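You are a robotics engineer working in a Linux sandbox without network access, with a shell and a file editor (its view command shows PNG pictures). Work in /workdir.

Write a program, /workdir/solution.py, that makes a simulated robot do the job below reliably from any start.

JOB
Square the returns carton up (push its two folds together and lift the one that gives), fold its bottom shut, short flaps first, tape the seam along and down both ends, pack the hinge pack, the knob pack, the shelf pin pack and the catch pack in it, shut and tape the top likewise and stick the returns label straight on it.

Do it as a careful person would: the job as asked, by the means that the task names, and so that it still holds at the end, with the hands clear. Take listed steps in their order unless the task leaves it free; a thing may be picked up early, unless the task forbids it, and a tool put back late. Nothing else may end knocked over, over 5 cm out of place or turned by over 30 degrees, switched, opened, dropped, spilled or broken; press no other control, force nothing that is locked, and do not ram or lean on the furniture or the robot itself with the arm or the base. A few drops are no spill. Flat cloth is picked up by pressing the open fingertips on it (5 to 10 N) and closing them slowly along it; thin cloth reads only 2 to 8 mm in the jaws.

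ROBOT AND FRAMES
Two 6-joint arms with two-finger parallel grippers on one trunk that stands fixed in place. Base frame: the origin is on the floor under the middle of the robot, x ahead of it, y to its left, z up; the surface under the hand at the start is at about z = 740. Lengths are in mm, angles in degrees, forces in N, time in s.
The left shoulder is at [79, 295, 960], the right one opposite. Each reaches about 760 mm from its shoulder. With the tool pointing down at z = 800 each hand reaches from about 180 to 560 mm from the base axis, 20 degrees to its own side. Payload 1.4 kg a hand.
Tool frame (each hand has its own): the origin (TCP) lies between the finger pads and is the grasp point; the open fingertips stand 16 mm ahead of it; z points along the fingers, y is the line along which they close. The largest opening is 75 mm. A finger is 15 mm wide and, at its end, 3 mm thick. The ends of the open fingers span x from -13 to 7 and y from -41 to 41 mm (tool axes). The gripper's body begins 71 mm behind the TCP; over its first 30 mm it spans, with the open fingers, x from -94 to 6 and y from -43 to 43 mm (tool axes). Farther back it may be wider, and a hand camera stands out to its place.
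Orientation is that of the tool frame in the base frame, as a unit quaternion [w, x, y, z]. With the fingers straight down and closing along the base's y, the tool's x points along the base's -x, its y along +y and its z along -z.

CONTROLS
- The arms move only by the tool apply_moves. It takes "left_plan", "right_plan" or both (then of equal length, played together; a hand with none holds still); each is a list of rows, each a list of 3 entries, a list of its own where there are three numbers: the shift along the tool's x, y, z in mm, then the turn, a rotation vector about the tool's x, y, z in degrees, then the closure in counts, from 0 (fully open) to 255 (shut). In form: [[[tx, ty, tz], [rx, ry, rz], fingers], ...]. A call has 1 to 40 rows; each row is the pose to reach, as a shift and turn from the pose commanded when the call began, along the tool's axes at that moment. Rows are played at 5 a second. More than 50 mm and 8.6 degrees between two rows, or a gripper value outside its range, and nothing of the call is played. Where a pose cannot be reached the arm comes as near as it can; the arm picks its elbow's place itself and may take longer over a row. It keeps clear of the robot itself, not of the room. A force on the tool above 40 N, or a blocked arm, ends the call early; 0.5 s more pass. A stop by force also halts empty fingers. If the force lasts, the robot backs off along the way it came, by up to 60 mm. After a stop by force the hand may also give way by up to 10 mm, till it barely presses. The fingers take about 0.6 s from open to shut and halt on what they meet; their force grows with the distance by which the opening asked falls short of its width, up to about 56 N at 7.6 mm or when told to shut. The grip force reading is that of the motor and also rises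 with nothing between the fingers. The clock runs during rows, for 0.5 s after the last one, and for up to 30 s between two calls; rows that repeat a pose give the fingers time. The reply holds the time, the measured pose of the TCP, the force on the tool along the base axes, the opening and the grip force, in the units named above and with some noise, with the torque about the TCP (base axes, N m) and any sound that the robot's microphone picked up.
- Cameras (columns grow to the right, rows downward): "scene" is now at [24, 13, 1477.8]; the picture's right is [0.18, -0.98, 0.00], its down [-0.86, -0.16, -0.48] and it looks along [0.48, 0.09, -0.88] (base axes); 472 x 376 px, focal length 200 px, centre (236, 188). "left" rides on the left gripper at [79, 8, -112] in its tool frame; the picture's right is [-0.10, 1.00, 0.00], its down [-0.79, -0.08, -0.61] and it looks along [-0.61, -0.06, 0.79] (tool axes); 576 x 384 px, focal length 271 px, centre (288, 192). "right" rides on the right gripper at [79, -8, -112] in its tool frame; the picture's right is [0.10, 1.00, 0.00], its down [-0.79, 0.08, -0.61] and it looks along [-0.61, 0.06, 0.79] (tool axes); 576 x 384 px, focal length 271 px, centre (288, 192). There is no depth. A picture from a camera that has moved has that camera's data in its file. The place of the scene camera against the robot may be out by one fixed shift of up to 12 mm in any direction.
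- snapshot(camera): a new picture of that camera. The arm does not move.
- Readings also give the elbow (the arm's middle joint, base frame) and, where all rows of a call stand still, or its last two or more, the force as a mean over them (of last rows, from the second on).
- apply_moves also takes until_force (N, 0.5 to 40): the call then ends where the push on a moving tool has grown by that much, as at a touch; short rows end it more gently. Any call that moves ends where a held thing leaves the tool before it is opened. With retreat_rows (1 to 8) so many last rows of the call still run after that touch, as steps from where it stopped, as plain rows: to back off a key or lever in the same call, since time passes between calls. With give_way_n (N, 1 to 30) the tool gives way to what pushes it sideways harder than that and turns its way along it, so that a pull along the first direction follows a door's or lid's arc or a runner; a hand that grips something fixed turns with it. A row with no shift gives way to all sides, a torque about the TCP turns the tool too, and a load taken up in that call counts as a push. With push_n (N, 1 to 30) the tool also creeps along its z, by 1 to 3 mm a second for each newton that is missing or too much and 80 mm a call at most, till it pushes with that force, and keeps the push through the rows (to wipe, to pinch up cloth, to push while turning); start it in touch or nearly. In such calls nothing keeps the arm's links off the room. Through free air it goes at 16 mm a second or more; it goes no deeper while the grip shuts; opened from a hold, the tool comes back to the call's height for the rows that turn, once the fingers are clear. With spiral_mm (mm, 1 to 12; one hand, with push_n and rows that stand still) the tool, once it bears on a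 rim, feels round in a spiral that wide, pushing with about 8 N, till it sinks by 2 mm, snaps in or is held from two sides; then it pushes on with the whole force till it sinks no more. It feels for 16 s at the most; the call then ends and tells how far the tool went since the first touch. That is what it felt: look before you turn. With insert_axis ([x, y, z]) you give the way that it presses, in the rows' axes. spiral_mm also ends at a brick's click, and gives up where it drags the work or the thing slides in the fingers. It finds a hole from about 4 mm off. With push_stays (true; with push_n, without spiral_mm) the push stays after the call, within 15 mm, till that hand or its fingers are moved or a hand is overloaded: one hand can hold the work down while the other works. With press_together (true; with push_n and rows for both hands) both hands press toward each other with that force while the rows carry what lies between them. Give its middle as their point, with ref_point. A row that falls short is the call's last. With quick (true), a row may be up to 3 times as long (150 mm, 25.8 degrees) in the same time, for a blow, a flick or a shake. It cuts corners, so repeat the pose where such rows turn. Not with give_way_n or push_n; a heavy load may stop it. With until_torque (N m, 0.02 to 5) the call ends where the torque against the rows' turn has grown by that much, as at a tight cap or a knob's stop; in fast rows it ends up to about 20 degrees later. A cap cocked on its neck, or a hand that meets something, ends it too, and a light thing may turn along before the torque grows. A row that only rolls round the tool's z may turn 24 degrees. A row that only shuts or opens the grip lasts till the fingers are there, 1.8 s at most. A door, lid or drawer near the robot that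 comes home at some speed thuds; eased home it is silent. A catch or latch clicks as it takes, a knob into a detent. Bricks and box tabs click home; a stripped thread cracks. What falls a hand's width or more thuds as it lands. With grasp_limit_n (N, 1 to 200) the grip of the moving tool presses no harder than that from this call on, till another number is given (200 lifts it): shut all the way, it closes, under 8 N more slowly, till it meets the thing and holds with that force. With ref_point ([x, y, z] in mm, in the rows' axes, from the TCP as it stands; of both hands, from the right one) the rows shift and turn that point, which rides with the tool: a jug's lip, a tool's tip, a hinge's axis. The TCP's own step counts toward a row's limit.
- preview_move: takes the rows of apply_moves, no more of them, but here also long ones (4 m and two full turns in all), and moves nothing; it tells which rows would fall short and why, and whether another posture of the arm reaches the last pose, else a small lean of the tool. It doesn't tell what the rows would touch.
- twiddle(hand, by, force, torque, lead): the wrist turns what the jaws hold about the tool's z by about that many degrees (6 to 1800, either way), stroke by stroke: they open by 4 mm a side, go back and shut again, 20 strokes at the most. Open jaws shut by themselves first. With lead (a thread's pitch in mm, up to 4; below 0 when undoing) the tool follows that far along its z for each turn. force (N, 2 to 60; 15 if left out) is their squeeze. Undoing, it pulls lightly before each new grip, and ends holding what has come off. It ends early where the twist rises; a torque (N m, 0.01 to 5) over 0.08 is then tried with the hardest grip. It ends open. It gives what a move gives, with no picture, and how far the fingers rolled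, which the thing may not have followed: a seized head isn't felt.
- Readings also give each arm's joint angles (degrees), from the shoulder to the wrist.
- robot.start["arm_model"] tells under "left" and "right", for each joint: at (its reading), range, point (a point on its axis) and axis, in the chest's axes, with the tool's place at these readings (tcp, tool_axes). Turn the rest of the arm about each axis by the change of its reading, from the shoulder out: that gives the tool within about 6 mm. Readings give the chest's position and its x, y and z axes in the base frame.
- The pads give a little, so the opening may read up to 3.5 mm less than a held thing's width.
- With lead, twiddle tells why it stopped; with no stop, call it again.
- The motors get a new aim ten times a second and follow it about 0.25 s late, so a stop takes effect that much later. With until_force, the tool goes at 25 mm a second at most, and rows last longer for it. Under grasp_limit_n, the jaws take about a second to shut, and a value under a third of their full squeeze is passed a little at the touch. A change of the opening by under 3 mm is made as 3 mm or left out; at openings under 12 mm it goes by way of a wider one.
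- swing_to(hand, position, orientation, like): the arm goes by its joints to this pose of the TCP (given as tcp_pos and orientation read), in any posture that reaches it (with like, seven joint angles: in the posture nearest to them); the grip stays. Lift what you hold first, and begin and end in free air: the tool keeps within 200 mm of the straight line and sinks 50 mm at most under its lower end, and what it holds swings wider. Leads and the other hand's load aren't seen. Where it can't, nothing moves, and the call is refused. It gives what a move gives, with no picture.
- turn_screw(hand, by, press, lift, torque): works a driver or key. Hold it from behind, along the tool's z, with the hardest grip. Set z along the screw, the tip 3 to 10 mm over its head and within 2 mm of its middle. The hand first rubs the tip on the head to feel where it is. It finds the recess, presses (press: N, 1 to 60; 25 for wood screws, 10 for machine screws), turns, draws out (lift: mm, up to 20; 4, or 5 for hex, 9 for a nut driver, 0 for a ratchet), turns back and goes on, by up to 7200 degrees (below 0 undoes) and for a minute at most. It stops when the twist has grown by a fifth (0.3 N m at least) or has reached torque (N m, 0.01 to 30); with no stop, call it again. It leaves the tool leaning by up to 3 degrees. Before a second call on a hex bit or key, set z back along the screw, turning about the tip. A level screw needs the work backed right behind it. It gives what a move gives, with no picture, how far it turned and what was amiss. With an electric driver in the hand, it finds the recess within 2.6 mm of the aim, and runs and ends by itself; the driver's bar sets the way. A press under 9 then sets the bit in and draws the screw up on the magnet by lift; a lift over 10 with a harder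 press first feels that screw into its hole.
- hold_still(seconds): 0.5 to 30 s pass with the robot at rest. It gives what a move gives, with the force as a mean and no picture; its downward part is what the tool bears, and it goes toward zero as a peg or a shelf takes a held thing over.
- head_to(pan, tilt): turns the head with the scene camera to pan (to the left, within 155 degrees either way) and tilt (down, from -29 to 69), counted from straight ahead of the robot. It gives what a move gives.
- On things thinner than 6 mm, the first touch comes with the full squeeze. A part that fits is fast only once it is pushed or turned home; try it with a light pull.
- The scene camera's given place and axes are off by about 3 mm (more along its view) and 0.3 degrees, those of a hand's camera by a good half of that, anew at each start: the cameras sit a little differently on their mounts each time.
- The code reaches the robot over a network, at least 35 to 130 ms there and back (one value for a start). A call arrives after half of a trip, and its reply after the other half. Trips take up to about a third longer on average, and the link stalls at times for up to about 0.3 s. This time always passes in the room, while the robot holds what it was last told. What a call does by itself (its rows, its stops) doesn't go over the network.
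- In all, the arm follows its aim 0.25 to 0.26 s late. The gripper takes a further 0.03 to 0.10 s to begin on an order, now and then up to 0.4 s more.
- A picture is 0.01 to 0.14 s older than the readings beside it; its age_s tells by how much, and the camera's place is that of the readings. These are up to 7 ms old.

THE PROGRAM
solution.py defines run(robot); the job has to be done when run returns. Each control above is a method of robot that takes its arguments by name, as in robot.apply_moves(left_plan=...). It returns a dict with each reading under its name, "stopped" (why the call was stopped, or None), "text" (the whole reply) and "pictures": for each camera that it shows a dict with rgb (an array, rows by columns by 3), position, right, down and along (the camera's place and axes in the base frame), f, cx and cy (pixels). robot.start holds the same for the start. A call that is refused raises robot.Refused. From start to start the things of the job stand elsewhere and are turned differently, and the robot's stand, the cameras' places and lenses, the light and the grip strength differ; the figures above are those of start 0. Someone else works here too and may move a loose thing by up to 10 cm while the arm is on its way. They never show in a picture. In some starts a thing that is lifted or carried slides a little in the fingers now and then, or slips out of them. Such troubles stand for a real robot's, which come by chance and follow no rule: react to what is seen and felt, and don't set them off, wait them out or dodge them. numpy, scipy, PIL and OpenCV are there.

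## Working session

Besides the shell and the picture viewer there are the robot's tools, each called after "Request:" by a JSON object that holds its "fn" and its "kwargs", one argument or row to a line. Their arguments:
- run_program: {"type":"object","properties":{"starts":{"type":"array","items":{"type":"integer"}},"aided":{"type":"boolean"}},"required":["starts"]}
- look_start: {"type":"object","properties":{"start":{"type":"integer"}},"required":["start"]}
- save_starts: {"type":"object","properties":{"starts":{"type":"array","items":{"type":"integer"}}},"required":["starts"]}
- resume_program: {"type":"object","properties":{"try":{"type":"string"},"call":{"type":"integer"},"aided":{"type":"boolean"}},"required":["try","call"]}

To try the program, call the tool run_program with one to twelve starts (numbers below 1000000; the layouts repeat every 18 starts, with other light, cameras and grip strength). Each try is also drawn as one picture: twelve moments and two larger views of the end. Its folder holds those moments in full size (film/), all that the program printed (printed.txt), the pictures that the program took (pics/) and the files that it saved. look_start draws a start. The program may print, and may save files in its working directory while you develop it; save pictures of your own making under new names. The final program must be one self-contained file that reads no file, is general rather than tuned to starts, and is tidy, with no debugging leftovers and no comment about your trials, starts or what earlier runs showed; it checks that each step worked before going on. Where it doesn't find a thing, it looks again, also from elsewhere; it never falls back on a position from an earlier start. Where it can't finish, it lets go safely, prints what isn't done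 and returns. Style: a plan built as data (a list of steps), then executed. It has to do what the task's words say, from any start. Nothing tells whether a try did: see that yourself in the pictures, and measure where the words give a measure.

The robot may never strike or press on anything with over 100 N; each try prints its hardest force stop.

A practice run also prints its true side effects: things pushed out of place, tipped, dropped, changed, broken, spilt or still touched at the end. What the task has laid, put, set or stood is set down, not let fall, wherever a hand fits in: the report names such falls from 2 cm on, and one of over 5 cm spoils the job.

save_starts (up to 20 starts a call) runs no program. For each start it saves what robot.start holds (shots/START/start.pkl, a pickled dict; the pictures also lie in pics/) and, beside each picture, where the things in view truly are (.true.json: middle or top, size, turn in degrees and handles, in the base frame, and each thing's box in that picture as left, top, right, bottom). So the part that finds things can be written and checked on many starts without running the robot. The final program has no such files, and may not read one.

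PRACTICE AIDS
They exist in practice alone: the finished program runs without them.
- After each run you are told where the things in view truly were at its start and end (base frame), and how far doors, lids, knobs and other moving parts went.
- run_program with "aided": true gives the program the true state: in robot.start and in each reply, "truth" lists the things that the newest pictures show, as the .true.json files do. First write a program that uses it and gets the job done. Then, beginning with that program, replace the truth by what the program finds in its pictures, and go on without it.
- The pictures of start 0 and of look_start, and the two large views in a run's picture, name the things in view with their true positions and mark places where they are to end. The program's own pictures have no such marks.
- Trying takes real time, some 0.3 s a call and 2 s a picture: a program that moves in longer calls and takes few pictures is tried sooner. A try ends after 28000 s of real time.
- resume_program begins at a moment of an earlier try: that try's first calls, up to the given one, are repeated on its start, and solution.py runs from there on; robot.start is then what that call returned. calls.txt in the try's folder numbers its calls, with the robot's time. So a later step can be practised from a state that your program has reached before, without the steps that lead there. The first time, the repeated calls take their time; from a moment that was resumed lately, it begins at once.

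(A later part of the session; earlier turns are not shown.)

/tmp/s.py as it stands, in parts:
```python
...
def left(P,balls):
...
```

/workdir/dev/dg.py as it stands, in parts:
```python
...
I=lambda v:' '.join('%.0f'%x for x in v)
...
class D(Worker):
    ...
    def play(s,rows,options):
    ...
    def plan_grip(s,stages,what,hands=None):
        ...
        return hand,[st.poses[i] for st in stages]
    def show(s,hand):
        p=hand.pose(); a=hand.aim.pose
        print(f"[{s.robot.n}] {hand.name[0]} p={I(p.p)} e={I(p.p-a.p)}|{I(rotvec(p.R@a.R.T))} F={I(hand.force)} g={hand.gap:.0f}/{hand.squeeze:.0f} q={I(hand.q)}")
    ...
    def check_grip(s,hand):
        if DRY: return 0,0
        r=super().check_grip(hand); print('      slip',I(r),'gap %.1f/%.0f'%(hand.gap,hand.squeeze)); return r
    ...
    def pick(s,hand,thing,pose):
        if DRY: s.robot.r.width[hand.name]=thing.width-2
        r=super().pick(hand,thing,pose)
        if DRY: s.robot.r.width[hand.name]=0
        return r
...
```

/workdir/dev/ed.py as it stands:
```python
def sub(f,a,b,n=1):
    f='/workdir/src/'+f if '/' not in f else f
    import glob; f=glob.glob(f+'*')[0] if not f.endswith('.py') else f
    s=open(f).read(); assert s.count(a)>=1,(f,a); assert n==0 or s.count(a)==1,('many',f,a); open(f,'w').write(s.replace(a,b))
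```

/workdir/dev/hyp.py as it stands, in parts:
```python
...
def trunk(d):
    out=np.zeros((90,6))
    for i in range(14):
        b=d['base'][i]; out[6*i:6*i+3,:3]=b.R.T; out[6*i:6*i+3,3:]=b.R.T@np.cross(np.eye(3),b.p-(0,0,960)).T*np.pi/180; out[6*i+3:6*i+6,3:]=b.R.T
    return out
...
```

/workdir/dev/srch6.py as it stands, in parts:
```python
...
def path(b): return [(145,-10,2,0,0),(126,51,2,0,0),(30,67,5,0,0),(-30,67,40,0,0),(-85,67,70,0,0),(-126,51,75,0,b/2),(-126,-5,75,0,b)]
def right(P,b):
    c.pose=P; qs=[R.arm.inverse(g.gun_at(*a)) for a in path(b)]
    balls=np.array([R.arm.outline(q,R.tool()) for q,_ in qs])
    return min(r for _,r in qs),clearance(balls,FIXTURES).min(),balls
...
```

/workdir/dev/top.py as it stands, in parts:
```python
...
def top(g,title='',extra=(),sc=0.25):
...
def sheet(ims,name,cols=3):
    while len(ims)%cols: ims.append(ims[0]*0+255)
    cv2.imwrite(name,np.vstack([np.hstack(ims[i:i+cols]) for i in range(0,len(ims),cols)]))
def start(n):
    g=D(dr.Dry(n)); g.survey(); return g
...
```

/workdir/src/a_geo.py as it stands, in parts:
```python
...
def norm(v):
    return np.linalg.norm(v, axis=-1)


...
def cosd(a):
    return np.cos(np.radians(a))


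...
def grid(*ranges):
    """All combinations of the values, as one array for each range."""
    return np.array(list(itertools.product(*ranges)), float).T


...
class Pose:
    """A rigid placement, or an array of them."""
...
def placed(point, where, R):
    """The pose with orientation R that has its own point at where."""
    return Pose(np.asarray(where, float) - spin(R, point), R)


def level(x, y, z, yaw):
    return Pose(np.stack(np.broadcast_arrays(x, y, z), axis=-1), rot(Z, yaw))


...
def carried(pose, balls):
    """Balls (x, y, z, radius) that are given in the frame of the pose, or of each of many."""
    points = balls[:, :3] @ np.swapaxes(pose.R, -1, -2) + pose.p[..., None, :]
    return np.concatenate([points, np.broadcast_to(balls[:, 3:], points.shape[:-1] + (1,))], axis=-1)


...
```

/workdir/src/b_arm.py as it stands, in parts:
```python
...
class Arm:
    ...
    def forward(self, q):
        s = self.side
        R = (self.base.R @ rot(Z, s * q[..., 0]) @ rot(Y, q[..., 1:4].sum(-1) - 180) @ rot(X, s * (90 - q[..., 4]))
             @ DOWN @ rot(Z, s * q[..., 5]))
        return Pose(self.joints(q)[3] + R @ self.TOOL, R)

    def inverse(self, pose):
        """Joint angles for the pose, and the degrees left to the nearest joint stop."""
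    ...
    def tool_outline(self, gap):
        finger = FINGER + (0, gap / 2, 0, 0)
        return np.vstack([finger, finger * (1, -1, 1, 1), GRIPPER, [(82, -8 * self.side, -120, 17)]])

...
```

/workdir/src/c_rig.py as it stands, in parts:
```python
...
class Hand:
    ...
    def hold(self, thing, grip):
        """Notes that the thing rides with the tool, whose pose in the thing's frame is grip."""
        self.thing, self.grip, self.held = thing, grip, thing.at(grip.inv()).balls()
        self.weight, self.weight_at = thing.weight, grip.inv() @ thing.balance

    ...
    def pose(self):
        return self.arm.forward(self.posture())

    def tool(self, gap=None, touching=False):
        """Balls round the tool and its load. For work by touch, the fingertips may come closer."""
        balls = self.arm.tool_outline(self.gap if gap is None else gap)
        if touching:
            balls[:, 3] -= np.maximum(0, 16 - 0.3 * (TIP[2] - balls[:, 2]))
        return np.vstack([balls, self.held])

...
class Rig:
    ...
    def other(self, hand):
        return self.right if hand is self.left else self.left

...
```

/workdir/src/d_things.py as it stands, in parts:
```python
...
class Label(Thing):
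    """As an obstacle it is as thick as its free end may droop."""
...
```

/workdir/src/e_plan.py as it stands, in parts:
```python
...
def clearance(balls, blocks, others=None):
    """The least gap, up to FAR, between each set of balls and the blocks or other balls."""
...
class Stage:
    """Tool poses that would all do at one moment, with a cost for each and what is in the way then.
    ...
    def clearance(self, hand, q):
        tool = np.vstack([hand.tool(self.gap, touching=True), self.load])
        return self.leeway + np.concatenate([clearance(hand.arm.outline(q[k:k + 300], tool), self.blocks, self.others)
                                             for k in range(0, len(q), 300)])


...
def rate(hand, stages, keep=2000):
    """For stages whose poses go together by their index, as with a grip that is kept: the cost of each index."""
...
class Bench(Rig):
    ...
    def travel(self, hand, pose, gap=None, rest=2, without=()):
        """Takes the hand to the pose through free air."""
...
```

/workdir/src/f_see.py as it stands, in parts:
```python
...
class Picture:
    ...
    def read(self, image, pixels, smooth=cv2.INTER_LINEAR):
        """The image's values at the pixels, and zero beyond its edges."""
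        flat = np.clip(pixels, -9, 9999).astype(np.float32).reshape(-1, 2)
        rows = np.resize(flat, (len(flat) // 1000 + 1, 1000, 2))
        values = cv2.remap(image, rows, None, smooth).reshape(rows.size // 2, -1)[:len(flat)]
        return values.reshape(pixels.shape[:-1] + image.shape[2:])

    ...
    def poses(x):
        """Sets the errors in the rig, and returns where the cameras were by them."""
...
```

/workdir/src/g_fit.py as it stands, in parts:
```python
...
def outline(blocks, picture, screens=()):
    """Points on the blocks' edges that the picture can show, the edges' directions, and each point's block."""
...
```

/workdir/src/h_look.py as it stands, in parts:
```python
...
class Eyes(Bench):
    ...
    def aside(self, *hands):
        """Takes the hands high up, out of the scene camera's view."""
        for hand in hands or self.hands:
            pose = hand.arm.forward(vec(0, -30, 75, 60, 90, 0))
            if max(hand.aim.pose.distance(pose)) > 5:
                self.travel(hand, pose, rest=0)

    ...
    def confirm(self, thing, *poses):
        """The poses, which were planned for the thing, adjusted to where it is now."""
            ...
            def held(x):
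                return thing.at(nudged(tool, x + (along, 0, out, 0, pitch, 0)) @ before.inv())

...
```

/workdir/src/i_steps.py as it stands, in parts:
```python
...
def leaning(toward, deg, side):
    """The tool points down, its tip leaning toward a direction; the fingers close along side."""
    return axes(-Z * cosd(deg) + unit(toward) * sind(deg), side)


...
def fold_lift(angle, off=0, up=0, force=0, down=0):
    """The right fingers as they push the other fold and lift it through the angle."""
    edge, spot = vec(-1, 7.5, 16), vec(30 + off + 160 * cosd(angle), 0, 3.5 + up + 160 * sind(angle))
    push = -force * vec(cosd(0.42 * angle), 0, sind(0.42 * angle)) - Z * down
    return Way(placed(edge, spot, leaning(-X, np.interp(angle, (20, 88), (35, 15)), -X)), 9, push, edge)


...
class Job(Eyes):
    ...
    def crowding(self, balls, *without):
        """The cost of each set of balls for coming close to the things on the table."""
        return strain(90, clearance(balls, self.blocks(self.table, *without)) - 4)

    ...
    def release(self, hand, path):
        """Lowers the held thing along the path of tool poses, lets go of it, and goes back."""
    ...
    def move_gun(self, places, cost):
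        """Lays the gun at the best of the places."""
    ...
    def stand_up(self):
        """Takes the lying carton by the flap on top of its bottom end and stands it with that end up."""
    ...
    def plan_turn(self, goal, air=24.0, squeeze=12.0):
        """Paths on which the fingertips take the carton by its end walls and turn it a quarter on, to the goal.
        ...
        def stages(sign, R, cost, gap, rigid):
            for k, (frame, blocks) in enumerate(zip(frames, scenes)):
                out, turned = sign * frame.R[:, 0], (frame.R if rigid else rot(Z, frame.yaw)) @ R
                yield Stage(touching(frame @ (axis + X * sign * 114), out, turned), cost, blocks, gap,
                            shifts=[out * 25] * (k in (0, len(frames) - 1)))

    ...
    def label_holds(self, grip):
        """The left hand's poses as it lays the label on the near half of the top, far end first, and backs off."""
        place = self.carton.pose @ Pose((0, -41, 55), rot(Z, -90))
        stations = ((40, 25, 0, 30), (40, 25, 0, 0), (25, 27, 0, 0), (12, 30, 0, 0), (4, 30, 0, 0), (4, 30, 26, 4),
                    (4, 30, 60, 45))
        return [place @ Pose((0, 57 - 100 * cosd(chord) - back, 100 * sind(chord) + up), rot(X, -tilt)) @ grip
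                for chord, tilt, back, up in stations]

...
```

```bash
cd /workdir; python3 - <<'E'
import sys; sys.path.insert(0,'dev')
from ed import sub
sub('i_steps','''        start = self.plan_grip(stages, "take the label", [hand])[1][0]
        grip = grips[norm(stages[0].poses.p - start.p + stages[0].poses.R[..., 0] - start.R[:, 0]).argmin()]
''','''        _, (start, laying, *_) = self.plan_grip(stages, "take the label", [hand])
''')
sub('i_steps','''hand.hold(Label("label", label), Pose((0, -43, 0)) @ grip)''','''hand.hold(Label("label", label), self.label_holds(Pose())[0].inv() @ laying)''')
sub('i_steps','''self.label_holds(Pose(R=left.grip.R, p=left.grip.p + 43 * Y))''','''self.label_holds(left.grip)''')
sub('d_things','''    """As an obstacle it is as thick as its free end may droop."""
    parts, width = [box((0, 0, -25), (76, 114, 50))], 0''','''    """Its origin is where it is held. As an obstacle it is as thick as its free end may droop."""
    parts, width = [box((0, 43, -25), (76, 114, 50))], 0''')
E
LOUD=70 W=700 ./drall 0 9 10 3 12 13; cat dev/top.py | head -40
```

```text
 0 park_gun 350 -660 20 slide 410 -230 -94 stand_up 450 -130 -86 shift 134 tape turn_over  grip l move the catch pack: cost 1090 room 28 18 34 25 clear -3 30 20 28 pack the catch pack: no hand has room to move the catch pack free_hands END 204 545 NOT DONE pack the catch pack 
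 9 park_gun 350 -660 20 slide 410 -250 -94  grip r stand the carton up: cost 2155 room -3 7 9 18 20 15 18 15 11 -4 clear -9 -16 15 15 15 15 15 13 8 5 stand it bottom up: no hand has room to stand the carton up free_hands END 46 120 NOT DONE stand it bottom up 
 10 park_gun 350 -660 20 slide 410 -200 -94 stand_up 430 -130 -90 shift 134 tape turn_over  grip l move the knob pack: cost 1185 room 13 21 40 31 clear 11 -11 32 40 pack the knob pack: no hand has room to move the knob pack free_hands END 164 428 NOT DONE pack the knob pack 
 3 park_gun 350 -660 20 square the carton up: the flat carton does not slide free_hands END 68 151 NOT DONE square the carton up 
 12 park_gun 350 -660 20 slide 410 -200 -94 stand_up 440 -140 -86 shift 134 tape turn_over shift 55 440 -220 -94 tape take_label stick_label put the tape gun back: no free way for the right hand free_hands END 334 897 NOT DONE put the tape gun back 
 13 park_gun 350 -660 20 slide 410 -196 -92 stand_up 450 -130 -86 shift 134 tape turn_over shift 55 450 -210 -90 tape take_label stick_label put the tape gun back: no free way for the right hand free_hands END 341 916 NOT DONE put the tape gun back 
import sys,os
os.environ['DRY']='1'; sys.path[:0]=['/workdir/dev','/workdir']
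from dg import *
import importlib.machinery
dr=importlib.machinery.SourceFileLoader('dr','/workdir/dr').load_module()
def top(g,title='',extra=(),sc=0.25):
    W,H=int(1300*sc),int(720*sc); im=np.full((H,W,3),255,np.uint8)
    px=lambda p:np.int32(np.stack([(500-p[...,1])*sc,(880-p[...,0])*sc],-1))
    for v in range(200,900,100): cv2.line(im,tuple(px(vec(v,500))),tuple(px(vec(v,-800))),(235,235,235))
    for v in range(-800,500,100): cv2.line(im,tuple(px(vec(160,v))),tuple(px(vec(880,v))),(235,235,235) if v else (180,180,180))
    col={'table':(150,150,150),'carton':(30,110,170),'leaflet':(0,0,0),'label feeder':(120,120,0),'tape gun':(0,0,255),'hinge pack':(255,0,0),'knob pack':(0,160,0),'shelf pin pack':(160,0,160),'catch pack':(0,140,255)}
    for th in g.things:
        for b in (th.looks() if th.name=='table' else th.blocks()): cv2.polylines(im,[cv2.convexHull(px(b.balls(9999)[:,:3]))],True,col[th.name],1)
    for pts,c in extra: cv2.polylines(im,[cv2.convexHull(px(pts[:,:3]))],True,c,1)
    cv2.putText(im,title,(3,14),0,0.5,(0,0,0)); return im
def sheet(ims,name,cols=3):
    while len(ims)%cols: ims.append(ims[0]*0+255)
    cv2.imwrite(name,np.vstack([np.hstack(ims[i:i+cols]) for i in range(0,len(ims),cols)]))
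def start(n):
    g=D(dr.Dry(n)); g.survey(); return g
if __name__=='__main__': sheet([top(start(n),str(n)) for n in range(18)],'/tmp/top.png',4)
```

```bash
cd /workdir; cat > /tmp/t.py <<'E'
import sys; sys.path[:0]=['/workdir/dev']
from top import *
sheet([top(start(n),str(n),sc=.3) for n in (0,9,10,3,12,13)],'/tmp/top.png',3)
for n in (0,9,10,3,12,13):
    g=start(n); print(n,[(t.name[:5],I(t.pose.p[:2]),int(t.pose.yaw)) for t in g.things[1:]])
E
python3 /tmp/t.py
```

```text
0 [('carto', '416 -175', -74), ('leafl', '742 -80', -87), ('label', '486 149', -90), ('tape ', '438 -511', 21), ('hinge', '396 376', -41), ('knob ', '369 116', -6), ('shelf', '284 226', -34), ('catch', '513 266', 178)]
9 [('carto', '376 -185', -84), ('leafl', '729 -230', -90), ('label', '536 120', -90), ('tape ', '399 -516', 10), ('hinge', '299 176', 33), ('knob ', '405 278', -152), ('shelf', '564 -10', -14), ('catch', '417 178', 150)]
10 [('carto', '330 -100', -90), ('leafl', '679 -130', -90), ('label', '486 220', -90), ('tape ', '349 -416', 10), ('hinge', '223 143', -3), ('knob ', '196 262', 83), ('shelf', '373 201', -99), ('catch', '342 317', 166)]
3 [('carto', '333 -306', -96), ('leafl', '633 -207', -91), ('label', '547 126', -126), ('tape ', '452 -596', 1), ('hinge', '286 -1', -114), ('knob ', '285 108', -19), ('shelf', '421 -38', 47), ('catch', '370 232', 29)]
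12 [('carto', '431 -120', -81), ('leafl', '687 -149', -89), ('label', '556 253', -113), ('tape ', '399 -406', 31), ('hinge', '383 351', -163), ('knob ', '267 240', -113), ('shelf', '353 136', 154), ('catch', '382 228', 12)]
13 [('carto', '407 -34', -2), ('leafl', '757 -68', -89), ('label', '555 182', -79), ('tape ', '415 -375', -6), ('hinge', '272 242', -152), ('knob ', '445 404', -2), ('shelf', '399 165', -36), ('catch', '264 356', 121)]
```

View /tmp/top.png

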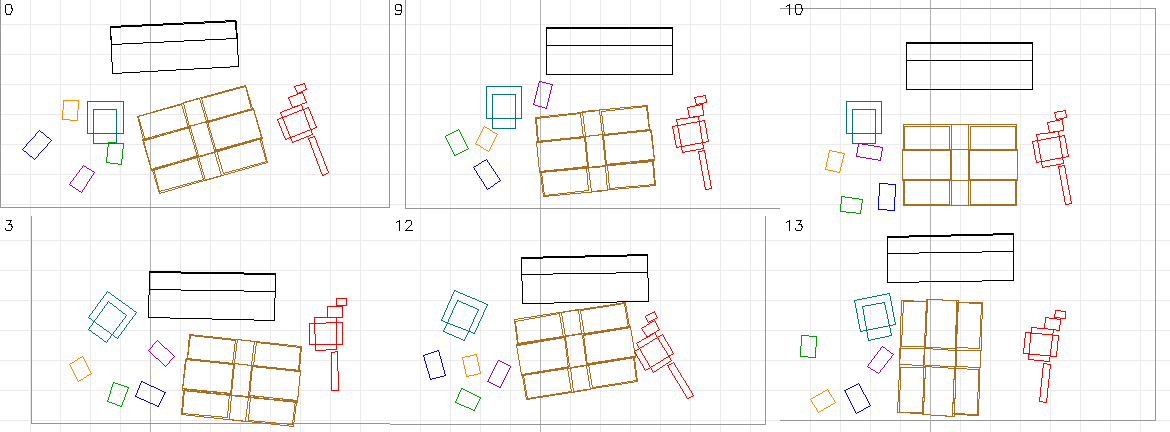

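```bash
cd /workdir; python3 - <<'E'
import sys; sys.path.insert(0,'dev')
from ed import sub
sub('i_steps','''    def pick(self, hand, thing, pose):
        self.travel(hand, pose + Z * 60, min(75, thing.width + 28))
        pose, = self.confirm(thing, pose)
        self.go(hand, pose + Z * 60, pose + Z * 25, pose, step=11, rest=2)
''','''    def pick(self, hand, thing, pose):
        """Takes the thing up with the tool in the pose. Returns how far it has slipped."""
        gap = min(75, thing.width + 28)
        if Stage(pose[None], 0, self.blocks(thing, self.table), gap).clearance(hand, hand.arm.inverse(pose[None])[0]) < 10:
            gap = thing.width + 16
        self.travel(hand, pose + hover(pose), gap)
        pose, = self.confirm(thing, pose)
        self.go(hand, pose + hover(pose), pose + Z * 28, pose, step=11, rest=2)
''')
sub('i_steps','''        self.go(hand, pose + Z * 20, pose + Z * 60, step=11, rest=2)
''','''        self.go(hand, pose + Z * 20, pose + hover(pose), step=11, rest=2)
''')
sub('i_steps','''        self.travel(hand, place @ hand.grip + Z * 55)
        self.check_grip(hand)
        self.release(hand, [place @ hand.grip + Z * 55, place @ hand.grip])
''','''        self.travel(hand, place @ hand.grip + hover(place @ hand.grip))
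        self.check_grip(hand)
        pose = place @ hand.grip
        self.release(hand, [pose + hover(pose), pose + Z * 28, pose])
''')
sub('i_steps','''def fold_stop(''','''def hover(pose):
    """The shift to where the tool waits over a pose, clear of the trunk."""
    return Z * 60 + X * np.maximum(0, 240 - pose.p[..., :1])


def grasp(poses, cost, blocks, thing):
    """The stage of taking or leaving a thing from above."""
    return Stage(poses, cost, blocks, thing.width + 16, shifts=[Z * 28, hover(poses[:])])


def fold_stop(''')
sub('i_steps','''        stages = [Stage(poses @ grips, (cost[index] + lean / 5) / 2, self.blocks(gun), 50, shifts=[Z * 60])
                  for poses in (gun.pose, places[index])]
''','''        stages = [grasp(poses @ grips, (cost[index] + lean / 5) / 2, self.blocks(gun), gun) for poses in (gun.pose, places[index])]
''')
sub('i_steps','''        self.move_gun(self.homes[self.gun.name][None], np.zeros(1))
''','''        """Lays the gun back where it was, or as near as the carton lets it."""
        gun, home = self.gun, self.homes[self.gun.name]
        x, y, turn = grid(range(-24, 25, 8), range(-24, 25, 8), range(-15, 16, 5))
        places = level(home.p[0] + x, home.p[1] + y, home.p[2], home.yaw + turn)
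        balls = carried(places, gun.at(Pose()).balls() + (0, 0, 0, 6))
        if self.crowding(balls, gun).min() > 15:
            self.push_away()
        self.move_gun(places, self.crowding(balls, gun) + (x ** 2 + y ** 2) / 100 + turn ** 2 / 50)

    def push_away(self):
        """Slides the finished carton to the left."""
        x, y, yaw = grid(range(360, 451, 10), range(-160, -79, 10), (-94, -90, -86))
        places = level(x, y, self.carton.pose.p[2], yaw)
        cost = self.crowding(carried(places, box((0, 0, 0), (330, 180, 100)).balls(30)), self.carton)
        self.turn(places[(cost + (x - 410) ** 2 / 300 + (y + 100) ** 2 / 100).argmin()], air=0)
''')
sub('i_steps','''    def turn(self, goal):
        carton, paths = self.carton, self.plan_turn(goal)
''','''    def turn(self, goal, air=24):
        carton, paths = self.carton, self.plan_turn(goal, air)
''')
sub('i_steps','def plan_turn(self, goal, air=24.0,','def plan_turn(self, goal, air,')
sub('i_steps','''        stage = Stage(Pose(grips.p.reshape(-1, 3), grips[:].R.reshape(-1, 3, 3)), 0, self.blocks(pack),
                      min(75, pack.width + 28), shifts=[Z * 60])
''','''        stage = grasp(Pose(grips.p.reshape(-1, 3), grips[:].R.reshape(-1, 3, 3)), 0, self.blocks(pack), pack)
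''')
sub('i_steps','''        """The left hand sets the pack down at the best of the places."""
        blocks, gap = self.blocks(pack), min(75, pack.width + 28)
''','''        """Sets the pack down at the best of the places."""
''')
sub('i_steps','''        stages = [Stage(pack.pose @ grips, cost[index] + lean ** 2 / 400 + along ** 2 / 100, blocks, gap, shifts=[Z * 60]),
                  Stage(places @ grips, 0, blocks, gap, shifts=[Z * 55])]
        hand, (start, end) = self.plan_grip(stages, f"move the {pack.name}", [self.left])
        place = end @ start.inv() @ pack.pose
        self.aside(self.right)
''','''        stages = [grasp(pack.pose @ grips, cost[index] + lean ** 2 / 400 + along ** 2 / 100, self.blocks(pack), pack),
                  grasp(places @ grips, 0, self.blocks(pack), pack)]
        hand, (start, end) = self.plan_grip(stages, f"move the {pack.name}")
        place = end @ start.inv() @ pack.pose
        self.aside(self.other(hand))
''')
sub('i_steps','(pack.size[2] / 2 - 6)','(pack.size[2] / 2 - 3)')
sub('i_steps','''        cost += np.maximum(0, 400 - x + 2 * (yaw + 90)) ** 2 / 6
''','''        cost += np.maximum(0, 400 - x + 2 * (yaw + 90)) ** 2 / 6 + np.maximum(0, -230 - y) ** 2 / 8
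''')
sub('i_steps','range(-320, -139, 10), range(-102, -81, 4))','range(-260, -139, 10), range(-102, -81, 4))')
E
LOUD=40 W=900 ./drall 0 9 10 3 12 13
```

```text
 0 park_gun 350 -660 20 slide 410 -230 -94  grip l stand the carton up: cost 56 room 15 19 29 36 51 34 33 31 30 16 clear 14 7 26 16 11 11 11 7 7 40 stand_up 450 -130 -86 shift 134 tape  plan l turn the carton over: cost 58 room 34 28 36 35 31 24 24 clear 3 13 13 16 16 16 9 turn_over  grip l move the catch pack: cost 1064 room 27 23 17 35 31 25 clear -0 17 35 11 36 36 pack the catch pack: no hand has room to move the catch pack free_hands END 204 547 NOT DONE pack the catch pack 
 9 park_gun 350 -660 20 slide 390 -240 -98  grip l stand the carton up: cost 2164 room -7 -2 4 29 51 35 35 33 21 -5 clear -13 7 7 7 7 11 11 7 7 40 stand it bottom up: no hand has room to stand the carton up free_hands END 46 122 NOT DONE stand it bottom up 
 10 park_gun 350 -660 20 slide 410 -200 -94  grip l stand the carton up: cost 59 room 13 17 24 32 47 31 31 29 27 13 clear 14 7 26 16 11 11 11 7 7 40 stand_up 430 -130 -90 shift 134  plan l fold the flaps: cost 42 room 54 55 56 46 49 52 51 clear 36 16 16 16 16 15 6 tape turn_over the shelf pin pack: no free way for the right hand free_hands END 186 492 NOT DONE pack the shelf pin pack 
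 3 park_gun 350 -660 20 slide 380 -220 -94  grip l stand the carton up: cost 1092 room 14 17 27 34 53 32 31 29 28 12 clear 1 6 24 13 8 8 8 7 6 40 stand it bottom up: no hand has room to stand the carton up free_hands END 59 150 NOT DONE stand it bottom up 
 12 park_gun 350 -660 20 slide 410 -200 -94  grip l stand the carton up: cost 53 room 14 18 27 34 50 37 36 34 32 15 clear 14 6 24 13 8 8 8 7 6 40 stand_up 440 -140 -86 shift 134 tape turn_over shift 55 440 -220 -94  plan l hold the carton: cost 46 room 40 clear 3 tape take_label stick_label return_gun aside END 341 921 done 
 13 park_gun 350 -660 20 slide 410 -196 -92  grip l stand the carton up: cost 60 room 12 16 23 30 51 34 33 31 30 16 clear 14 7 26 16 11 11 11 7 7 40 stand_up 450 -130 -86 shift 134 tape turn_over shift 55 450 -210 -90  plan l fold the flaps: cost 42 room 23 18 13 9 5 clear 23 9 9 6 8  plan l hold the carton: cost 46 room 43 clear 3 tape take_label stick_label return_gun aside END 348 939 done 
```

```bash
cd /workdir; python3 - <<'E'
import sys; sys.path.insert(0,'dev')
from ed import sub
sub('i_steps','shifts=[Z * 28, hover(poses[:])])','shifts=[Z * 28, hover(poses[:])], leeway=5)')
sub('i_steps','carton.pose.R[:, 2] * 42, 0, self.blocks(), 54),','carton.pose.R[:, 2] * 34, 0, self.blocks(), 54, leeway=3),')
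sub('i_steps','range(-70, 71, 10), (1, -1))\n        path','range(-80, 81, 10), (1, -1))\n        path')
E
cat > /tmp/t.py <<'E'
import sys; sys.path[:0]=['/workdir/dev']
from top import *
g=start(5); g.things=[g.table,g.carton]
class Stop(Exception): pass
def pg(stages,what,hands=None): raise Stop(rate(g.left,stages,300).min())
g.plan_grip=pg; g.work_place=lambda h:level(440,-130,874,-86)
for yaw in (-102,-94,-86):
  print('yaw',yaw,'y',list(range(-260,-139,20)))
  for x in range(370,451,20):
    o=[]
    for y in range(-260,-139,20):
        g.carton.pose=level(x,y,TABLE,yaw)@Pose((12-78,0,84),rot(X,90)); g.carton.lean=5
        try: g.stand_up()
        except Stop as e: o.append(e.args[0])
    print(x,' '.join('%5.0f'%v for v in o))
E
time python3 /tmp/t.py
```

```text
yaw -102 y [-260, -240, -220, -200, -180, -160, -140]
370    49    49    49    50    52    57    65
390    47    49    49    49    50    52    57
410    44    47    47    49    49    49    51
430    34    43    47    47    48    49    49
450    29    36    43    46    47    47    48
yaw -94 y [-260, -240, -220, -200, -180, -160, -140]
370    69    69    70    72    75    76    76
390    49    49    49    51    53    56    62
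410    45    49    49    49    51    53    55
430    42    46    47    47    49    51    52
450    37    43    47    47    47    49    50
yaw -86 y [-260, -240, -220, -200, -180, -160, -140]
370  1107  1107  1110  1114  1120  1129  1152
390    69    69    69    70    72    75    76
410    49    49    49    49    51    53    57
430    41    43    47    47    48    52    54
450    41    42    45    47    47    50    52
real	0m5.735s
user	0m5.822s
sys	0m0.072s
```

```bash
cd /workdir; python3 - <<'E'
import sys; sys.path.insert(0,'dev')
from ed import sub
sub('i_steps',' + np.maximum(0, -230 - y) ** 2 / 8','')
sub('i_steps','np.maximum(0, 400 - x + 2 * (yaw + 90))','np.maximum(0, 395 - x + 2 * (yaw + 90))')
s=open('dev/dg.py').read()
s=s.replace('''    def show(s,hand):''','''    def travel(s,hand,pose,*a,**k):
        try: super().travel(hand,pose,*a,**k)
        except Failure as e:
            if 'no free way' in str(e):
                for nm,p in(('from',hand.aim.pose),('to',pose)):
                    q,room=hand.arm.inverse(p); b=hand.arm.outline(q,hand.tool(a[0] if a and not hand.thing else None))
                    c={t.name[:6]:int(clearance(b,t.blocks())) for t in s.things if t is not hand.thing}; c['trunk']=int(clearance(b,TRUNK)); c['other']=int(clearance(b,[],s.other(hand).outline()))
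                    print('   NOWAY',nm,I(p.p),'room %.0f'%room,{k:v for k,v in c.items() if v<15})
            raise
    def show(s,hand):''')
open('dev/dg.py','w').write(s)
E
LOUD=70 W=900 ./drall 0 9 10 3
```

```text
 0 park_gun 350 -660 20 slide 410 -230 -94 stand_up 450 -130 -86 shift 134 tape turn_over shift 55 450 -200 -90 tape take_label stick_label return_gun aside END 330 897 done 
 9 park_gun 350 -660 20 slide 410 -250 -94  NOWAY from 294 300 1303 room 28 {}  NOWAY to 282 -119 906 room 10 {} stand it bottom up: no free way for the left hand free_hands END 46 120 NOT DONE stand it bottom up 
 10 park_gun 350 -660 20 slide 410 -200 -94 stand_up 430 -130 -90 shift 134 tape turn_over  NOWAY from 385 -222 970 room 10 {}  NOWAY to 373 201 827 room 44 {'label ': 0} pack the shelf pin pack: no free way for the right hand free_hands END 187 493 NOT DONE pack the shelf pin pack 
 3 park_gun 350 -660 20 slide 380 -260 -94 stand_up 400 -160 -94 shift 134 tape turn_over shift 55 400 -220 -94 tape take_label stick_label return_gun aside END 317 864 done 
```

```bash
cd /workdir; python3 - <<'E'
import sys; sys.path.insert(0,'dev')
from ed import sub
sub('e_plan','if slack[1] < 1 or','if slack[1] < -8 or')
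sub('e_plan','''        vias = vias[arm.room(vias) > 8]
''','''        shifted = [arm.inverse(arm.forward(end) + rng.normal(size=(count // 4, 3)) * 90)[0] for end in (start, goal)]
        vias = np.vstack([vias, *shifted])
        vias = vias[arm.room(vias) > 8]
''')
sub('e_plan','[:count // 6]:','[:count // 4]:')
sub('e_plan','for a, b in pairs[:40]:','for a, b in pairs[::1 + len(pairs) // 60]:')
E
LOUD=70 W=400 ./drall
```

```text
 0 park_gun 350 -660 20 slide 410 -230 -94 stand_up 450 -130 -86 shift 134 tape turn_over shift 55 450 -200 -90 tape take_label stick_label return_gun aside END 330 899 done 
 1 park_gun 350 -660 20 slide 370 -260 -82  NOWAY from 314 -420 818 room 27 {}  NOWAY to 399 -473 818 room -1 {} square the carton up: no free way for the right hand free_hands END 24 61 NOT DONE square the carton up 
 2 park_gun 350 -660 20 slide 410 -250 -94 stand_up 440 -130 -90 shift 134 tape turn_over shift 55 430 -220 -94 tape take_label stick_label return_gun aside END 330 889 done 
 3 park_gun 350 -660 20 slide 380 -260 -94 stand_up 400 -160 -94 shift 134 tape turn_over shift 55 400 -220 -94 tape take_label stick_label return_gun aside END 317 870 done 
 4 park_gun 350 -660 20 slide 420 -220 -94 stand_up 450 -130 -86 shift 134 tape turn_over shift 55 450 -200 -94 tape take_label stick_label return_gun aside END 330 897 done 
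 5 park_gun 350 -660 20 slide 410 -210 -90 stand_up 450 -130 -86 shift 134 tape turn_over shift 55 440 -220 -94 tape take_label stick_label return_gun aside END 330 888 done 
 6 park_gun 350 -660 20 slide 410 -230 -94 stand_up 450 -130 -86 shift 134 tape turn_over shift 55 450 -200 -94 tape take_label stick_label return_gun aside END 330 894 done 
 7 park_gun 350 -660 20 slide 400 -250 -86  NOWAY from 416 -398 818 room 20 {}  NOWAY to 414 -465 818 room 0 {} square the carton up: no free way for the right hand free_hands END 23 58 NOT DONE square the carton up 
 8 park_gun 350 -660 20 slide 410 -200 -94 stand_up 450 -130 -86 shift 134 tape turn_over shift 55 450 -200 -94 tape take_label stick_label return_gun aside END 330 892 done 
 9 park_gun 350 -660 20 slide 410 -250 -94 stand_up 430 -180 -90 shift 134 tape turn_over shift 55 450 -200 -90 tape take_label stick_label return_gun aside END 335 904 done 
 10 park_gun 350 -660 20 slide 410 -200 -94 stand_up 430 -130 -90 shift 134 tape turn_over shift 55 430 -220 -94 tape take_label stick_label return_gun aside END 332 890 done 
 11 park_gun 350 -660 20 slide 410 -200 -94 stand_up 450 -130 -86 shift 134 tape turn_over shift 55 440 -210 -94 tape take_label stick_label return_gun aside END 330 895 done 
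 12 park_gun 350 -660 20 slide 410 -200 -94 stand_up 440 -140 -86 shift 134 tape turn_over shift 55 440 -220 -94 tape take_label stick_label return_gun aside END 341 921 done 
 13 park_gun 350 -660 20 slide 410 -196 -92 stand_up 450 -130 -86 shift 134 tape turn_over shift 55 450 -210 -90 tape take_label stick_label return_gun aside END 348 945 done 
 14 park_gun 350 -660 20 slide 410 -200 -94 stand_up 440 -140 -86 shift 134 tape turn_over shift 55 450 -200 -94 tape take_label stick_label return_gun aside END 329 895 done 
 15 park_gun 350 -660 20 slide 420 -200 -94 stand_up 450 -130 -86 shift 134 tape turn_over shift 55 450 -200 -94 tape take_label stick_label return_gun aside END 319 863 done 
 16 park_gun 350 -660 20 slide 390 -240 -82  NOWAY from 396 -390 818 room 20 {}  NOWAY to 419 -453 818 room -1 {} square the carton up: no free way for the right hand free_hands END 24 63 NOT DONE square the carton up 
 17 park_gun 350 -660 20 slide 370 -260 -102 stand_up 440 -140 -86 shift 134 tape turn_over shift 55 420 -200 -94 tape take_label stick_label return_gun aside END 319 880 done 
```

```bash
cd /workdir; python3 - <<'E'
import sys; sys.path.insert(0,'dev')
from ed import sub
sub('i_steps','[fold_lift(2, 10, 10), fold_lift(86)','[fold_lift(2, 10, 10), fold_lift(2, 10, 40), fold_lift(86)')
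sub('i_steps','fold_lift(2, 10, 60).pose','fold_lift(2, 10, 40).pose')
sub('i_steps','play([fold_stop(12, 25)], [fold_lift(2, 10, 25)], rest=2)','play([fold_stop(12, 20)], [fold_lift(2, 10, 20)], rest=2)')
sub('i_steps','fold_stop(12, 60).pose','fold_stop(12, 45).pose')
E
LOUD=70 W=400 ./drall 1 7 16 3 17 9; cat dev/dg.py | sed -n '/def accept/,/def survey/p'
```

```text
 1 park_gun 350 -660 20 square the carton up: there is no room to square the carton up free_hands END 17 36 NOT DONE square the carton up 
 7 park_gun 350 -660 20 slide 400 -250 -86  !! room right -1.0  !! room right 1.6 stand_up 430 -150 -90 shift 134 tape turn_over shift 55 450 -200 -90 tape take_label stick_label return_gun aside END 319 877 done 
 16 park_gun 350 -660 20 slide 370 -260 -86  !! room right 1.7  grip l stand the carton up: cost 1107 room 15 16 25 39 58 32 31 29 28 21 clear -2 0 22 18 18 18 18 18 18 20 stand it bottom up: no hand has room to stand the carton up free_hands END 40 104 NOT DONE stand it bottom up 
 3 park_gun 350 -660 20 slide 380 -260 -94 stand_up 400 -160 -94 shift 134 tape turn_over shift 55 400 -220 -94 tape take_label stick_label return_gun aside END 317 869 done 
 17 park_gun 350 -660 20 slide 390 -260 -102 stand_up 440 -140 -86 shift 134 tape turn_over shift 55 420 -200 -94 tape take_label stick_label return_gun aside END 319 881 done 
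 9 park_gun 350 -660 20 slide 400 -250 -94 stand_up 430 -180 -90 shift 134 tape turn_over shift 55 450 -200 -90 tape take_label stick_label return_gun aside END 335 901 done 
    def accept(s,thing,found,share,pictures):
        tr=s.true(found) if s.things and hasattr(s,'surveyed') else None
        if hasattr(s,'surveyed'):
            with open(f'look{s.robot.n}.pk','wb') as f: pickle.dump(dict(thing=thing,found=found,true=tr,pictures=[slim(p) for p in pictures[-3:]],screens=s.screens(thing),T=s.robot.fresh),f)
            print(f'   look {s.robot.n} {"".join(p.camera[0] for p in pictures)} {share:.2f}',s.tell(found,tr),'moved',I(thing.pose.distance(found.pose)))
        if s.cheat and tr and thing.name=='carton':
            if max(found.pose.distance(tr.pose))>5 or abs(found.lean-tr.lean)>5 or share<=thing.sure: print('      (truth used)'); found=tr; share=1
        return super().accept(thing,found,share,pictures)
    def survey(s):
```

```bash
cd /workdir; cat > /tmp/t.py <<'E'
import sys; sys.path[:0]=['/workdir/dev']
from top import *
g=start(1); print([(t.name[:5],I(t.pose.p[:2]),int(t.pose.yaw)) for t in g.things[1:]])
ys=list(range(-260,-99,20))
for yaw in (-102,-94,-86):
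  print('yaw',yaw,ys)
  for x in range(370,421,10):
    o=[]
    for y in ys:
        P=level(x,y,TABLE,yaw); r=[g.right.arm.inverse(P@w.pose) for w in (fold_lift(2,10,10),fold_lift(2,10,40),fold_lift(86),fold_lift(136,12))]
        k=np.argmin([a[1] for a in r]); c=clearance(carried(P,FLAT),g.leaflet.blocks())
        o.append('%3.0f/%d %3.0f'%(r[k][1],k,c))
    print(x,' | '.join(o))
print(g.right.arm.inverse(level(380,-220,TABLE,-90)@fold_lift(2,10,40).pose))
sheet([top(start(n),str(n),sc=.3) for n in (1,16,7)],'/tmp/top.png',3)
E
time python3 /tmp/t.py
```

```text
[('carto', '345 -288', -53), ('leafl', '685 -330', -95), ('label', '490 63', -94), ('tape ', '390 -545', 10), ('hinge', '470 201', -104), ('knob ', '254 265', -139), ('shelf', '241 73', -28), ('catch', '359 131', 85)]
yaw -102 [-260, -240, -220, -200, -180, -160, -140, -120, -100]
370  25/1  40 |  28/2  40 |  29/2  40 |  30/2  40 |  31/2  40 |  32/2  40 |  33/2  40 |  33/2  40 |  34/2  40
380  24/1  40 |  27/2  40 |  28/2  40 |  29/2  40 |  30/2  40 |  31/2  40 |  32/2  40 |  33/2  40 |  33/2  40
390  24/1  40 |  27/2  40 |  28/2  40 |  29/2  40 |  30/2  40 |  30/2  40 |  31/2  40 |  32/2  40 |  32/2  40
400  23/1  39 |  26/2  40 |  27/2  40 |  28/2  40 |  29/2  40 |  30/2  40 |  30/2  40 |  31/2  40 |  31/2  40
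410  22/1  30 |  25/2  34 |  26/2  38 |  27/2  40 |  28/2  40 |  29/2  40 |  29/2  40 |  30/2  40 |  30/2  40
420  21/1  21 |  24/2  25 |  25/2  29 |  26/2  33 |  27/2  37 |  28/2  40 |  29/2  40 |  29/2  40 |  29/2  40
yaw -94 [-260, -240, -220, -200, -180, -160, -140, -120, -100]
370  17/1  40 |  20/1  40 |  24/1  40 |  27/2  40 |  28/2  40 |  29/2  40 |  29/2  40 |  30/2  40 |  31/2  40
380  16/1  40 |  19/1  40 |  23/1  40 |  26/2  40 |  27/2  40 |  28/2  40 |  29/2  40 |  29/2  40 |  30/2  40
390  14/1  40 |  18/1  40 |  22/1  40 |  25/1  40 |  26/2  40 |  27/2  40 |  28/2  40 |  28/2  40 |  29/2  40
400  13/1  40 |  17/1  40 |  21/1  40 |  24/1  40 |  25/2  40 |  26/2  40 |  27/2  40 |  27/2  40 |  28/2  40
410  11/1  40 |  16/1  40 |  19/1  40 |  23/1  40 |  24/2  40 |  25/2  40 |  26/2  40 |  26/2  40 |  27/2  40
420  10/1  37 |  14/1  39 |  18/1  40 |  22/1  40 |  23/2  40 |  24/2  40 |  25/2  40 |  25/2  40 |  25/2  40
yaw -86 [-260, -240, -220, -200, -180, -160, -140, -120, -100]
370   7/1  40 |  11/1  40 |  15/1  40 |  18/1  40 |  22/1  40 |  25/1  40 |  26/2  40 |  27/2  40 |  27/2  40
380   5/1  40 |  10/1  40 |  14/1  40 |  17/1  40 |  20/1  40 |  24/1  40 |  25/2  40 |  26/2  40 |  26/2  40
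390   3/1  40 |   8/1  40 |  12/1  40 |  16/1  40 |  19/1  40 |  22/1  40 |  24/2  40 |  25/2  40 |  25/2  40
400   1/1  32 |   6/1  34 |  10/1  35 |  14/1  37 |  17/1  39 |  21/1  40 |  23/2  40 |  23/2  40 |  24/2  40
410  -3/1  22 |   3/1  24 |   8/1  26 |  12/1  27 |  16/1  29 |  19/1  31 |  22/2  32 |  22/2  34 |  22/2  36
420  -7/1  13 |   0/1  15 |   5/1  16 |  10/1  18 |  14/1  19 |  17/1  21 |  20/2  23 |  21/2  24 |  21/2  26
(array([-32.5,  53.9,  77.7,  69.7,  61.5, -37.6]), np.float64(18.340624564992055))
real	0m1.396s
user	0m1.444s
sys	0m0.085s
```

View /tmp/top.png

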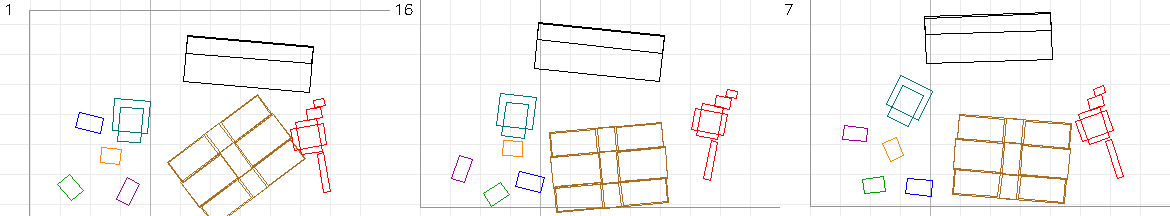

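```bash
cd /workdir; python3 - <<'E'
import sys; sys.path.insert(0,'dev')
from ed import sub
sub('i_steps','''    back = vec(-1, -3, 16)
    return Way(placed(back, (-190 - off, 0, 0.5 + up), leaning(X, 35, -X)), 0, X * force, back)''','''    back = vec(4, -3, 16)
    return Way(placed(back, (-190 - off, -27, 0.5 + up), leaning(X, 35, -X) @ rot(Y, -14)), 0, X * force, back)''')
sub('i_steps','vec(30 + off + 160 * cosd(angle), 0, 3.5','vec(30 + off + 160 * cosd(angle), -25, 3.5')
E
python3 - <<'E'
import sys; sys.path[:0]=['/workdir/dev']
from top import *
P=level(400,-220,TABLE,-90)@fold_stop(0).pose; print(P.p,P.R*100); print(P@np.array([(x,y,16) for x in(-8,7) for y in (-3,3)]), P@(-94,0,-71))
E
LOUD=70 W=400 ./drall 1 7 16 3 17 9
```

```text
[373.  -18.1 752.3] [[-97.   -0.   24.2]
 [-13.9  81.9 -55.7]
 [-19.8 -57.4 -79.5]]
[[384.6 -28.3 742.9]
 [384.6 -23.4 739.4]
 [370.1 -30.4 739.9]
 [370.1 -25.5 736.5]] [447.   34.5 827.3]

 1 park_gun 350 -660 20 slide 390 -240 -82  !! room right 1.4  grip l stand the carton up: cost 1089 room 15 16 24 38 56 33 32 30 29 18 clear 1 0 22 18 18 18 18 18 18 20 stand it bottom up: no hand has room to stand the carton up free_hands END 41 106 NOT DONE stand it bottom up 
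 7 park_gun 350 -660 20 slide 400 -230 -90 stand_up 430 -150 -90 shift 134 tape turn_over shift 55 450 -200 -90 tape take_label stick_label return_gun aside END 319 876 done 
 16 park_gun 350 -660 20 slide 400 -220 -82  grip l stand the carton up: cost 1091 room 15 16 25 39 58 34 33 31 27 14 clear 0 0 7 7 7 7 7 7 7 4 stand it bottom up: no hand has room to stand the carton up free_hands END 41 108 NOT DONE stand it bottom up 
 3 park_gun 350 -660 20 slide 380 -260 -94 stand_up 400 -160 -94 shift 134 tape turn_over shift 55 400 -220 -94 tape take_label stick_label return_gun aside END 317 869 done 
 17 park_gun 350 -660 20 slide 390 -260 -94 stand_up 440 -140 -86 shift 134 tape turn_over shift 55 420 -200 -94 tape take_label stick_label return_gun aside END 319 881 done 
 9 park_gun 350 -660 20 slide 400 -240 -94 stand_up 430 -180 -90 shift 134 tape turn_over shift 55 450 -200 -90 tape take_label stick_label return_gun aside END 335 907 done 
```

```bash
cd /workdir; cat > /tmp/t.py <<'E'
import sys; sys.path[:0]=['/workdir/dev']
from top import *
for n in (1,16):
 g=start(n); print([(t.name[:5],I(t.pose.p[:2]),int(t.pose.yaw)) for t in g.things[1:4]])
 ys=list(range(-280,-179,20))
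 for yaw in (-94,-90,-86):
  print('yaw',yaw,ys)
  for x in range(380,421,20):
    o=[]
    for y in ys:
        P=level(x,y,TABLE,yaw); r=[g.right.arm.inverse(P@w.pose) for w in (fold_lift(2,10,10),fold_lift(2,10,40),fold_lift(86),fold_lift(136,12))]
        k=np.argmin([a[1] for a in r]); c=clearance(carried(P,FLAT),g.leaflet.blocks())
        l=[g.left.arm.inverse(P@w.pose) for w in (fold_stop(14,10),fold_stop(-12,10),fold_stop(48,160))]
        o.append('%3.0f %3.0f L%3.0f %3.0f'%(r[k][1],c,min(a[1] for a in l),min(clearance(g.left.arm.outline(a[0],g.left.tool(0,True)),g.feeder.blocks()) for a in l)))
    print(x,' | '.join(o))
E
time python3 /tmp/t.py
```

```text
[('carto', '345 -288', -53), ('leafl', '685 -330', -95), ('label', '490 63', -94)]
yaw -94 [-280, -260, -240, -220, -200, -180]
380  15  40 L 65  -1 |  19  40 L 64 -10 |  22  40 L 60 -11 |  25  40 L 58 -11 |  28  40 L 55 -11 |  29  40 L 53 -11
400  13  40 L 62  -5 |  17  40 L 62 -11 |  20  40 L 62 -17 |  24  40 L 62 -17 |  27  40 L 60 -17 |  28  40 L 58 -17
420  10  35 L 60  -9 |  14  37 L 60 -11 |  18  39 L 60 -20 |  22  40 L 60 -22 |  25  40 L 59 -22 |  26  40 L 58 -22
yaw -90 [-280, -260, -240, -220, -200, -180]
380  10  40 L 62   2 |  14  40 L 58  -3 |  18  40 L 55  -3 |  21  40 L 52  -3 |  25  40 L 49  -3 |  27  40 L 47  -3
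400   7  40 L 66  -1 |  12  40 L 63 -11 |  15  40 L 60 -11 |  19  40 L 57 -11 |  22  40 L 54 -11 |  26  40 L 52 -11
420   3  23 L 64  -5 |   8  24 L 65 -11 |  12  26 L 64 -17 |  16  28 L 62 -17 |  20  29 L 59 -17 |  23  31 L 57 -17
yaw -86 [-280, -260, -240, -220, -200, -180]
380   5  40 L 58   4 |   9  40 L 54   2 |  13  40 L 50  -0 |  17  40 L 47   1 |  20  40 L 44   2 |  23  40 L 42   4
400   1  30 L 61   0 |   6  32 L 58  -3 |  10  34 L 55  -3 |  14  35 L 52  -3 |  17  37 L 49  -3 |  21  39 L 46  -3
420  -5  11 L 62  -2 |   2  13 L 63 -11 |   6  15 L 59 -11 |  11  16 L 56 -11 |  14  18 L 54 -11 |  18  19 L 51 -11
[('carto', '322 -231', -85), ('leafl', '725 -199', -96), ('label', '505 79', -97)]
yaw -94 [-280, -260, -240, -220, -200, -180]
380  15  40 L 65   6 |  19  40 L 64   4 |  22  40 L 60  -7 |  25  40 L 58  -6 |  28  40 L 55  -4 |  29  40 L 53  -3
400  13  40 L 62   2 |  17  40 L 62  -1 |  20  40 L 62 -11 |  24  40 L 62 -11 |  27  40 L 60 -11 |  28  40 L 58 -11
420  10  40 L 60   0 |  14  40 L 60  -5 |  18  40 L 60 -11 |  22  40 L 60 -17 |  25  40 L 59 -17 |  26  40 L 58 -17
yaw -90 [-280, -260, -240, -220, -200, -180]
380  10  40 L 62  22 |  14  40 L 58   3 |  18  40 L 55  -3 |  21  40 L 52  -3 |  25  40 L 49  -2 |  27  40 L 47  -1
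400   7  40 L 66   5 |  12  40 L 63   0 |  15  40 L 60  -7 |  19  40 L 57  -7 |  22  40 L 54  -5 |  26  40 L 52  -3
420   3  40 L 64  -0 |   8  40 L 65  -2 |  12  40 L 64 -11 |  16  40 L 62 -11 |  20  40 L 59 -11 |  23  40 L 57 -11
yaw -86 [-280, -260, -240, -220, -200, -180]
380   5  40 L 58  27 |   9  40 L 54  15 |  13  40 L 50   9 |  17  40 L 47  10 |  20  40 L 44   5 |  23  40 L 42   4
400   1  40 L 61  20 |   6  40 L 58   1 |  10  40 L 55  -2 |  14  40 L 52  -3 |  17  40 L 49  -3 |  21  40 L 46  -1
420  -5  40 L 62   6 |   2  40 L 63  -3 |   6  40 L 59  -6 |  11  40 L 56  -7 |  14  40 L 54  -6 |  18  40 L 51  -4
real	0m1.602s
user	0m1.602s
sys	0m0.127s
```

```bash
cd /workdir; python3 - <<'E'
import sys; sys.path.insert(0,'dev')
from ed import sub
sub('i_steps','''    back = vec(4, -3, 16)
    return Way(placed(back, (-190 - off, -27, 0.5 + up), leaning(X, 35, -X) @ rot(Y, -14)), 0, X * force, back)''','''    back = vec(5, -3, 16)
    return Way(placed(back, (-190 - off, -27, 1 + up), rot(X, 27) @ leaning(X, 35, -X)), 0, X * force, back)''')
sub('i_steps','range(-102, -81, 4))','range(-102, -85, 4))')
E
python3 - <<'E'
import sys; sys.path[:0]=['/workdir/dev']
from top import *
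P=level(400,-220,TABLE,-90)@fold_stop(0).pose; print(P.p,P.R*100); print(P@np.array([(x,y,16) for x in(-8,7) for y in (-3,3)]), P@(-94,0,-71))
print(min(clearance(Arm('left').outline(Arm('left').inverse(P)[0],Arm('left').tool_outline(0))[k:k+1],[box((0,0,690),(2000,2000,100))]) for k in range(40,100)))
E
python3 /tmp/t.py | cut -c1-100 | sed -n '1,13p'
```

```text
[372.3 -18.4 753.4] [[-89.1  26.   37.2]
 [ -0.   81.9 -57.4]
 [-45.4 -51.1 -73. ]]
[[384.6 -30.  746.9]
 [386.1 -25.1 743.8]
 [371.2 -30.  740.1]
 [372.8 -25.1 737. ]] [429.6  22.4 847.9]
-1.4411620402077006
[('carto', '345 -288', -53), ('leafl', '685 -330', -95), ('label', '490 63', -94)]
yaw -94 [-280, -260, -240, -220, -200, -180]
380  15  40 L 59  16 |  19  40 L 56   5 |  22  40 L 52   4 |  25  40 L 49   0 |  28  40 L 46   0 |  
400  13  40 L 64  11 |  17  40 L 60  -2 |  20  40 L 57  -4 |  24  40 L 54  -3 |  27  40 L 51  -2 |  
420  10  35 L 69   1 |  14  37 L 65  -5 |  18  39 L 62  -6 |  22  40 L 59 -11 |  25  40 L 56 -11 |  
yaw -90 [-280, -260, -240, -220, -200, -180]
380  10  40 L 55  21 |  14  40 L 51  13 |  18  40 L 48   3 |  21  40 L 45   2 |  25  40 L 42   1 |  
400   7  40 L 59  16 |  12  40 L 56   5 |  15  40 L 52   2 |  19  40 L 49   0 |  22  40 L 46   0 |  
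420   3  23 L 64  11 |   8  24 L 60  -2 |  12  26 L 57  -5 |  16  28 L 54  -5 |  20  29 L 51  -5 |  
yaw -86 [-280, -260, -240, -220, -200, -180]
380   5  40 L 52  27 |   9  40 L 48  21 |  13  40 L 44  11 |  17  40 L 41   8 |  20  40 L 38   6 |  
400   1  30 L 56  21 |   6  32 L 52  13 |  10  34 L 48   2 |  14  35 L 45   1 |  17  37 L 42   0 |  
420  -5  11 L 60  17 |   2  13 L 56   6 |   6  15 L 52   1 |  11  16 L 49   0 |  14  18 L 46   0 |  
```

```bash
cd /workdir; python3 - <<'E'
import sys; sys.path.insert(0,'dev')
from ed import sub
sub('i_steps','cost / 3, blocks, way.gap) for way in ways])','cost / len(ways), blocks, way.gap, leeway=3) for way in ways])')
sub('i_steps','range(-260, -139, 10), range(-102','range(-270, -139, 10), range(-102')
E
LOUD=70 W=400 ./drall 1 7 16 3 17 9; ./mk - 0 0 99; cat solution.py
```

```text
 1 park_gun 350 -660 20 slide 390 -250 -90 stand_up 440 -150 -90 shift 134  NOWAY from 387 -156 1006 room 24 {'carton': 6, 'other': 3}  NOWAY to 307 -695 827 room 23 {} tape the bottom: no free way for the right hand free_hands END 94 241 NOT DONE tape the bottom 
 7 park_gun 350 -660 20 slide 410 -220 -90 stand_up 430 -150 -90 shift 134 tape turn_over shift 55 450 -200 -90 tape take_label stick_label return_gun aside END 319 876 done 
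 16 park_gun 350 -660 20 slide 400 -230 -90 stand_up 440 -140 -90 shift 134 tape turn_over shift 55 410 -200 -94 tape take_label stick_label return_gun aside END 327 888 done 
 3 park_gun 350 -660 20 slide 380 -260 -94 stand_up 400 -160 -94 shift 134 tape turn_over shift 55 400 -220 -94 tape take_label stick_label return_gun aside END 317 869 done 
 17 park_gun 350 -660 20 slide 400 -250 -94 stand_up 440 -140 -86 shift 134 tape turn_over shift 55 420 -200 -94 tape take_label stick_label return_gun aside END 319 881 done 
 9 park_gun 350 -660 20 slide 410 -230 -98 stand_up 430 -180 -90 shift 134 tape turn_over shift 55 450 -200 -90 tape take_label stick_label return_gun aside END 335 906 done 
import sys; sys.path.insert(0,'/workdir/dev')
from dg import *
def run(robot):
    g=D(robot); L,R=g.hands; g.watching=False; g.cheat=False
    
    
    steps(g,0,99)
    
    away(g)
```

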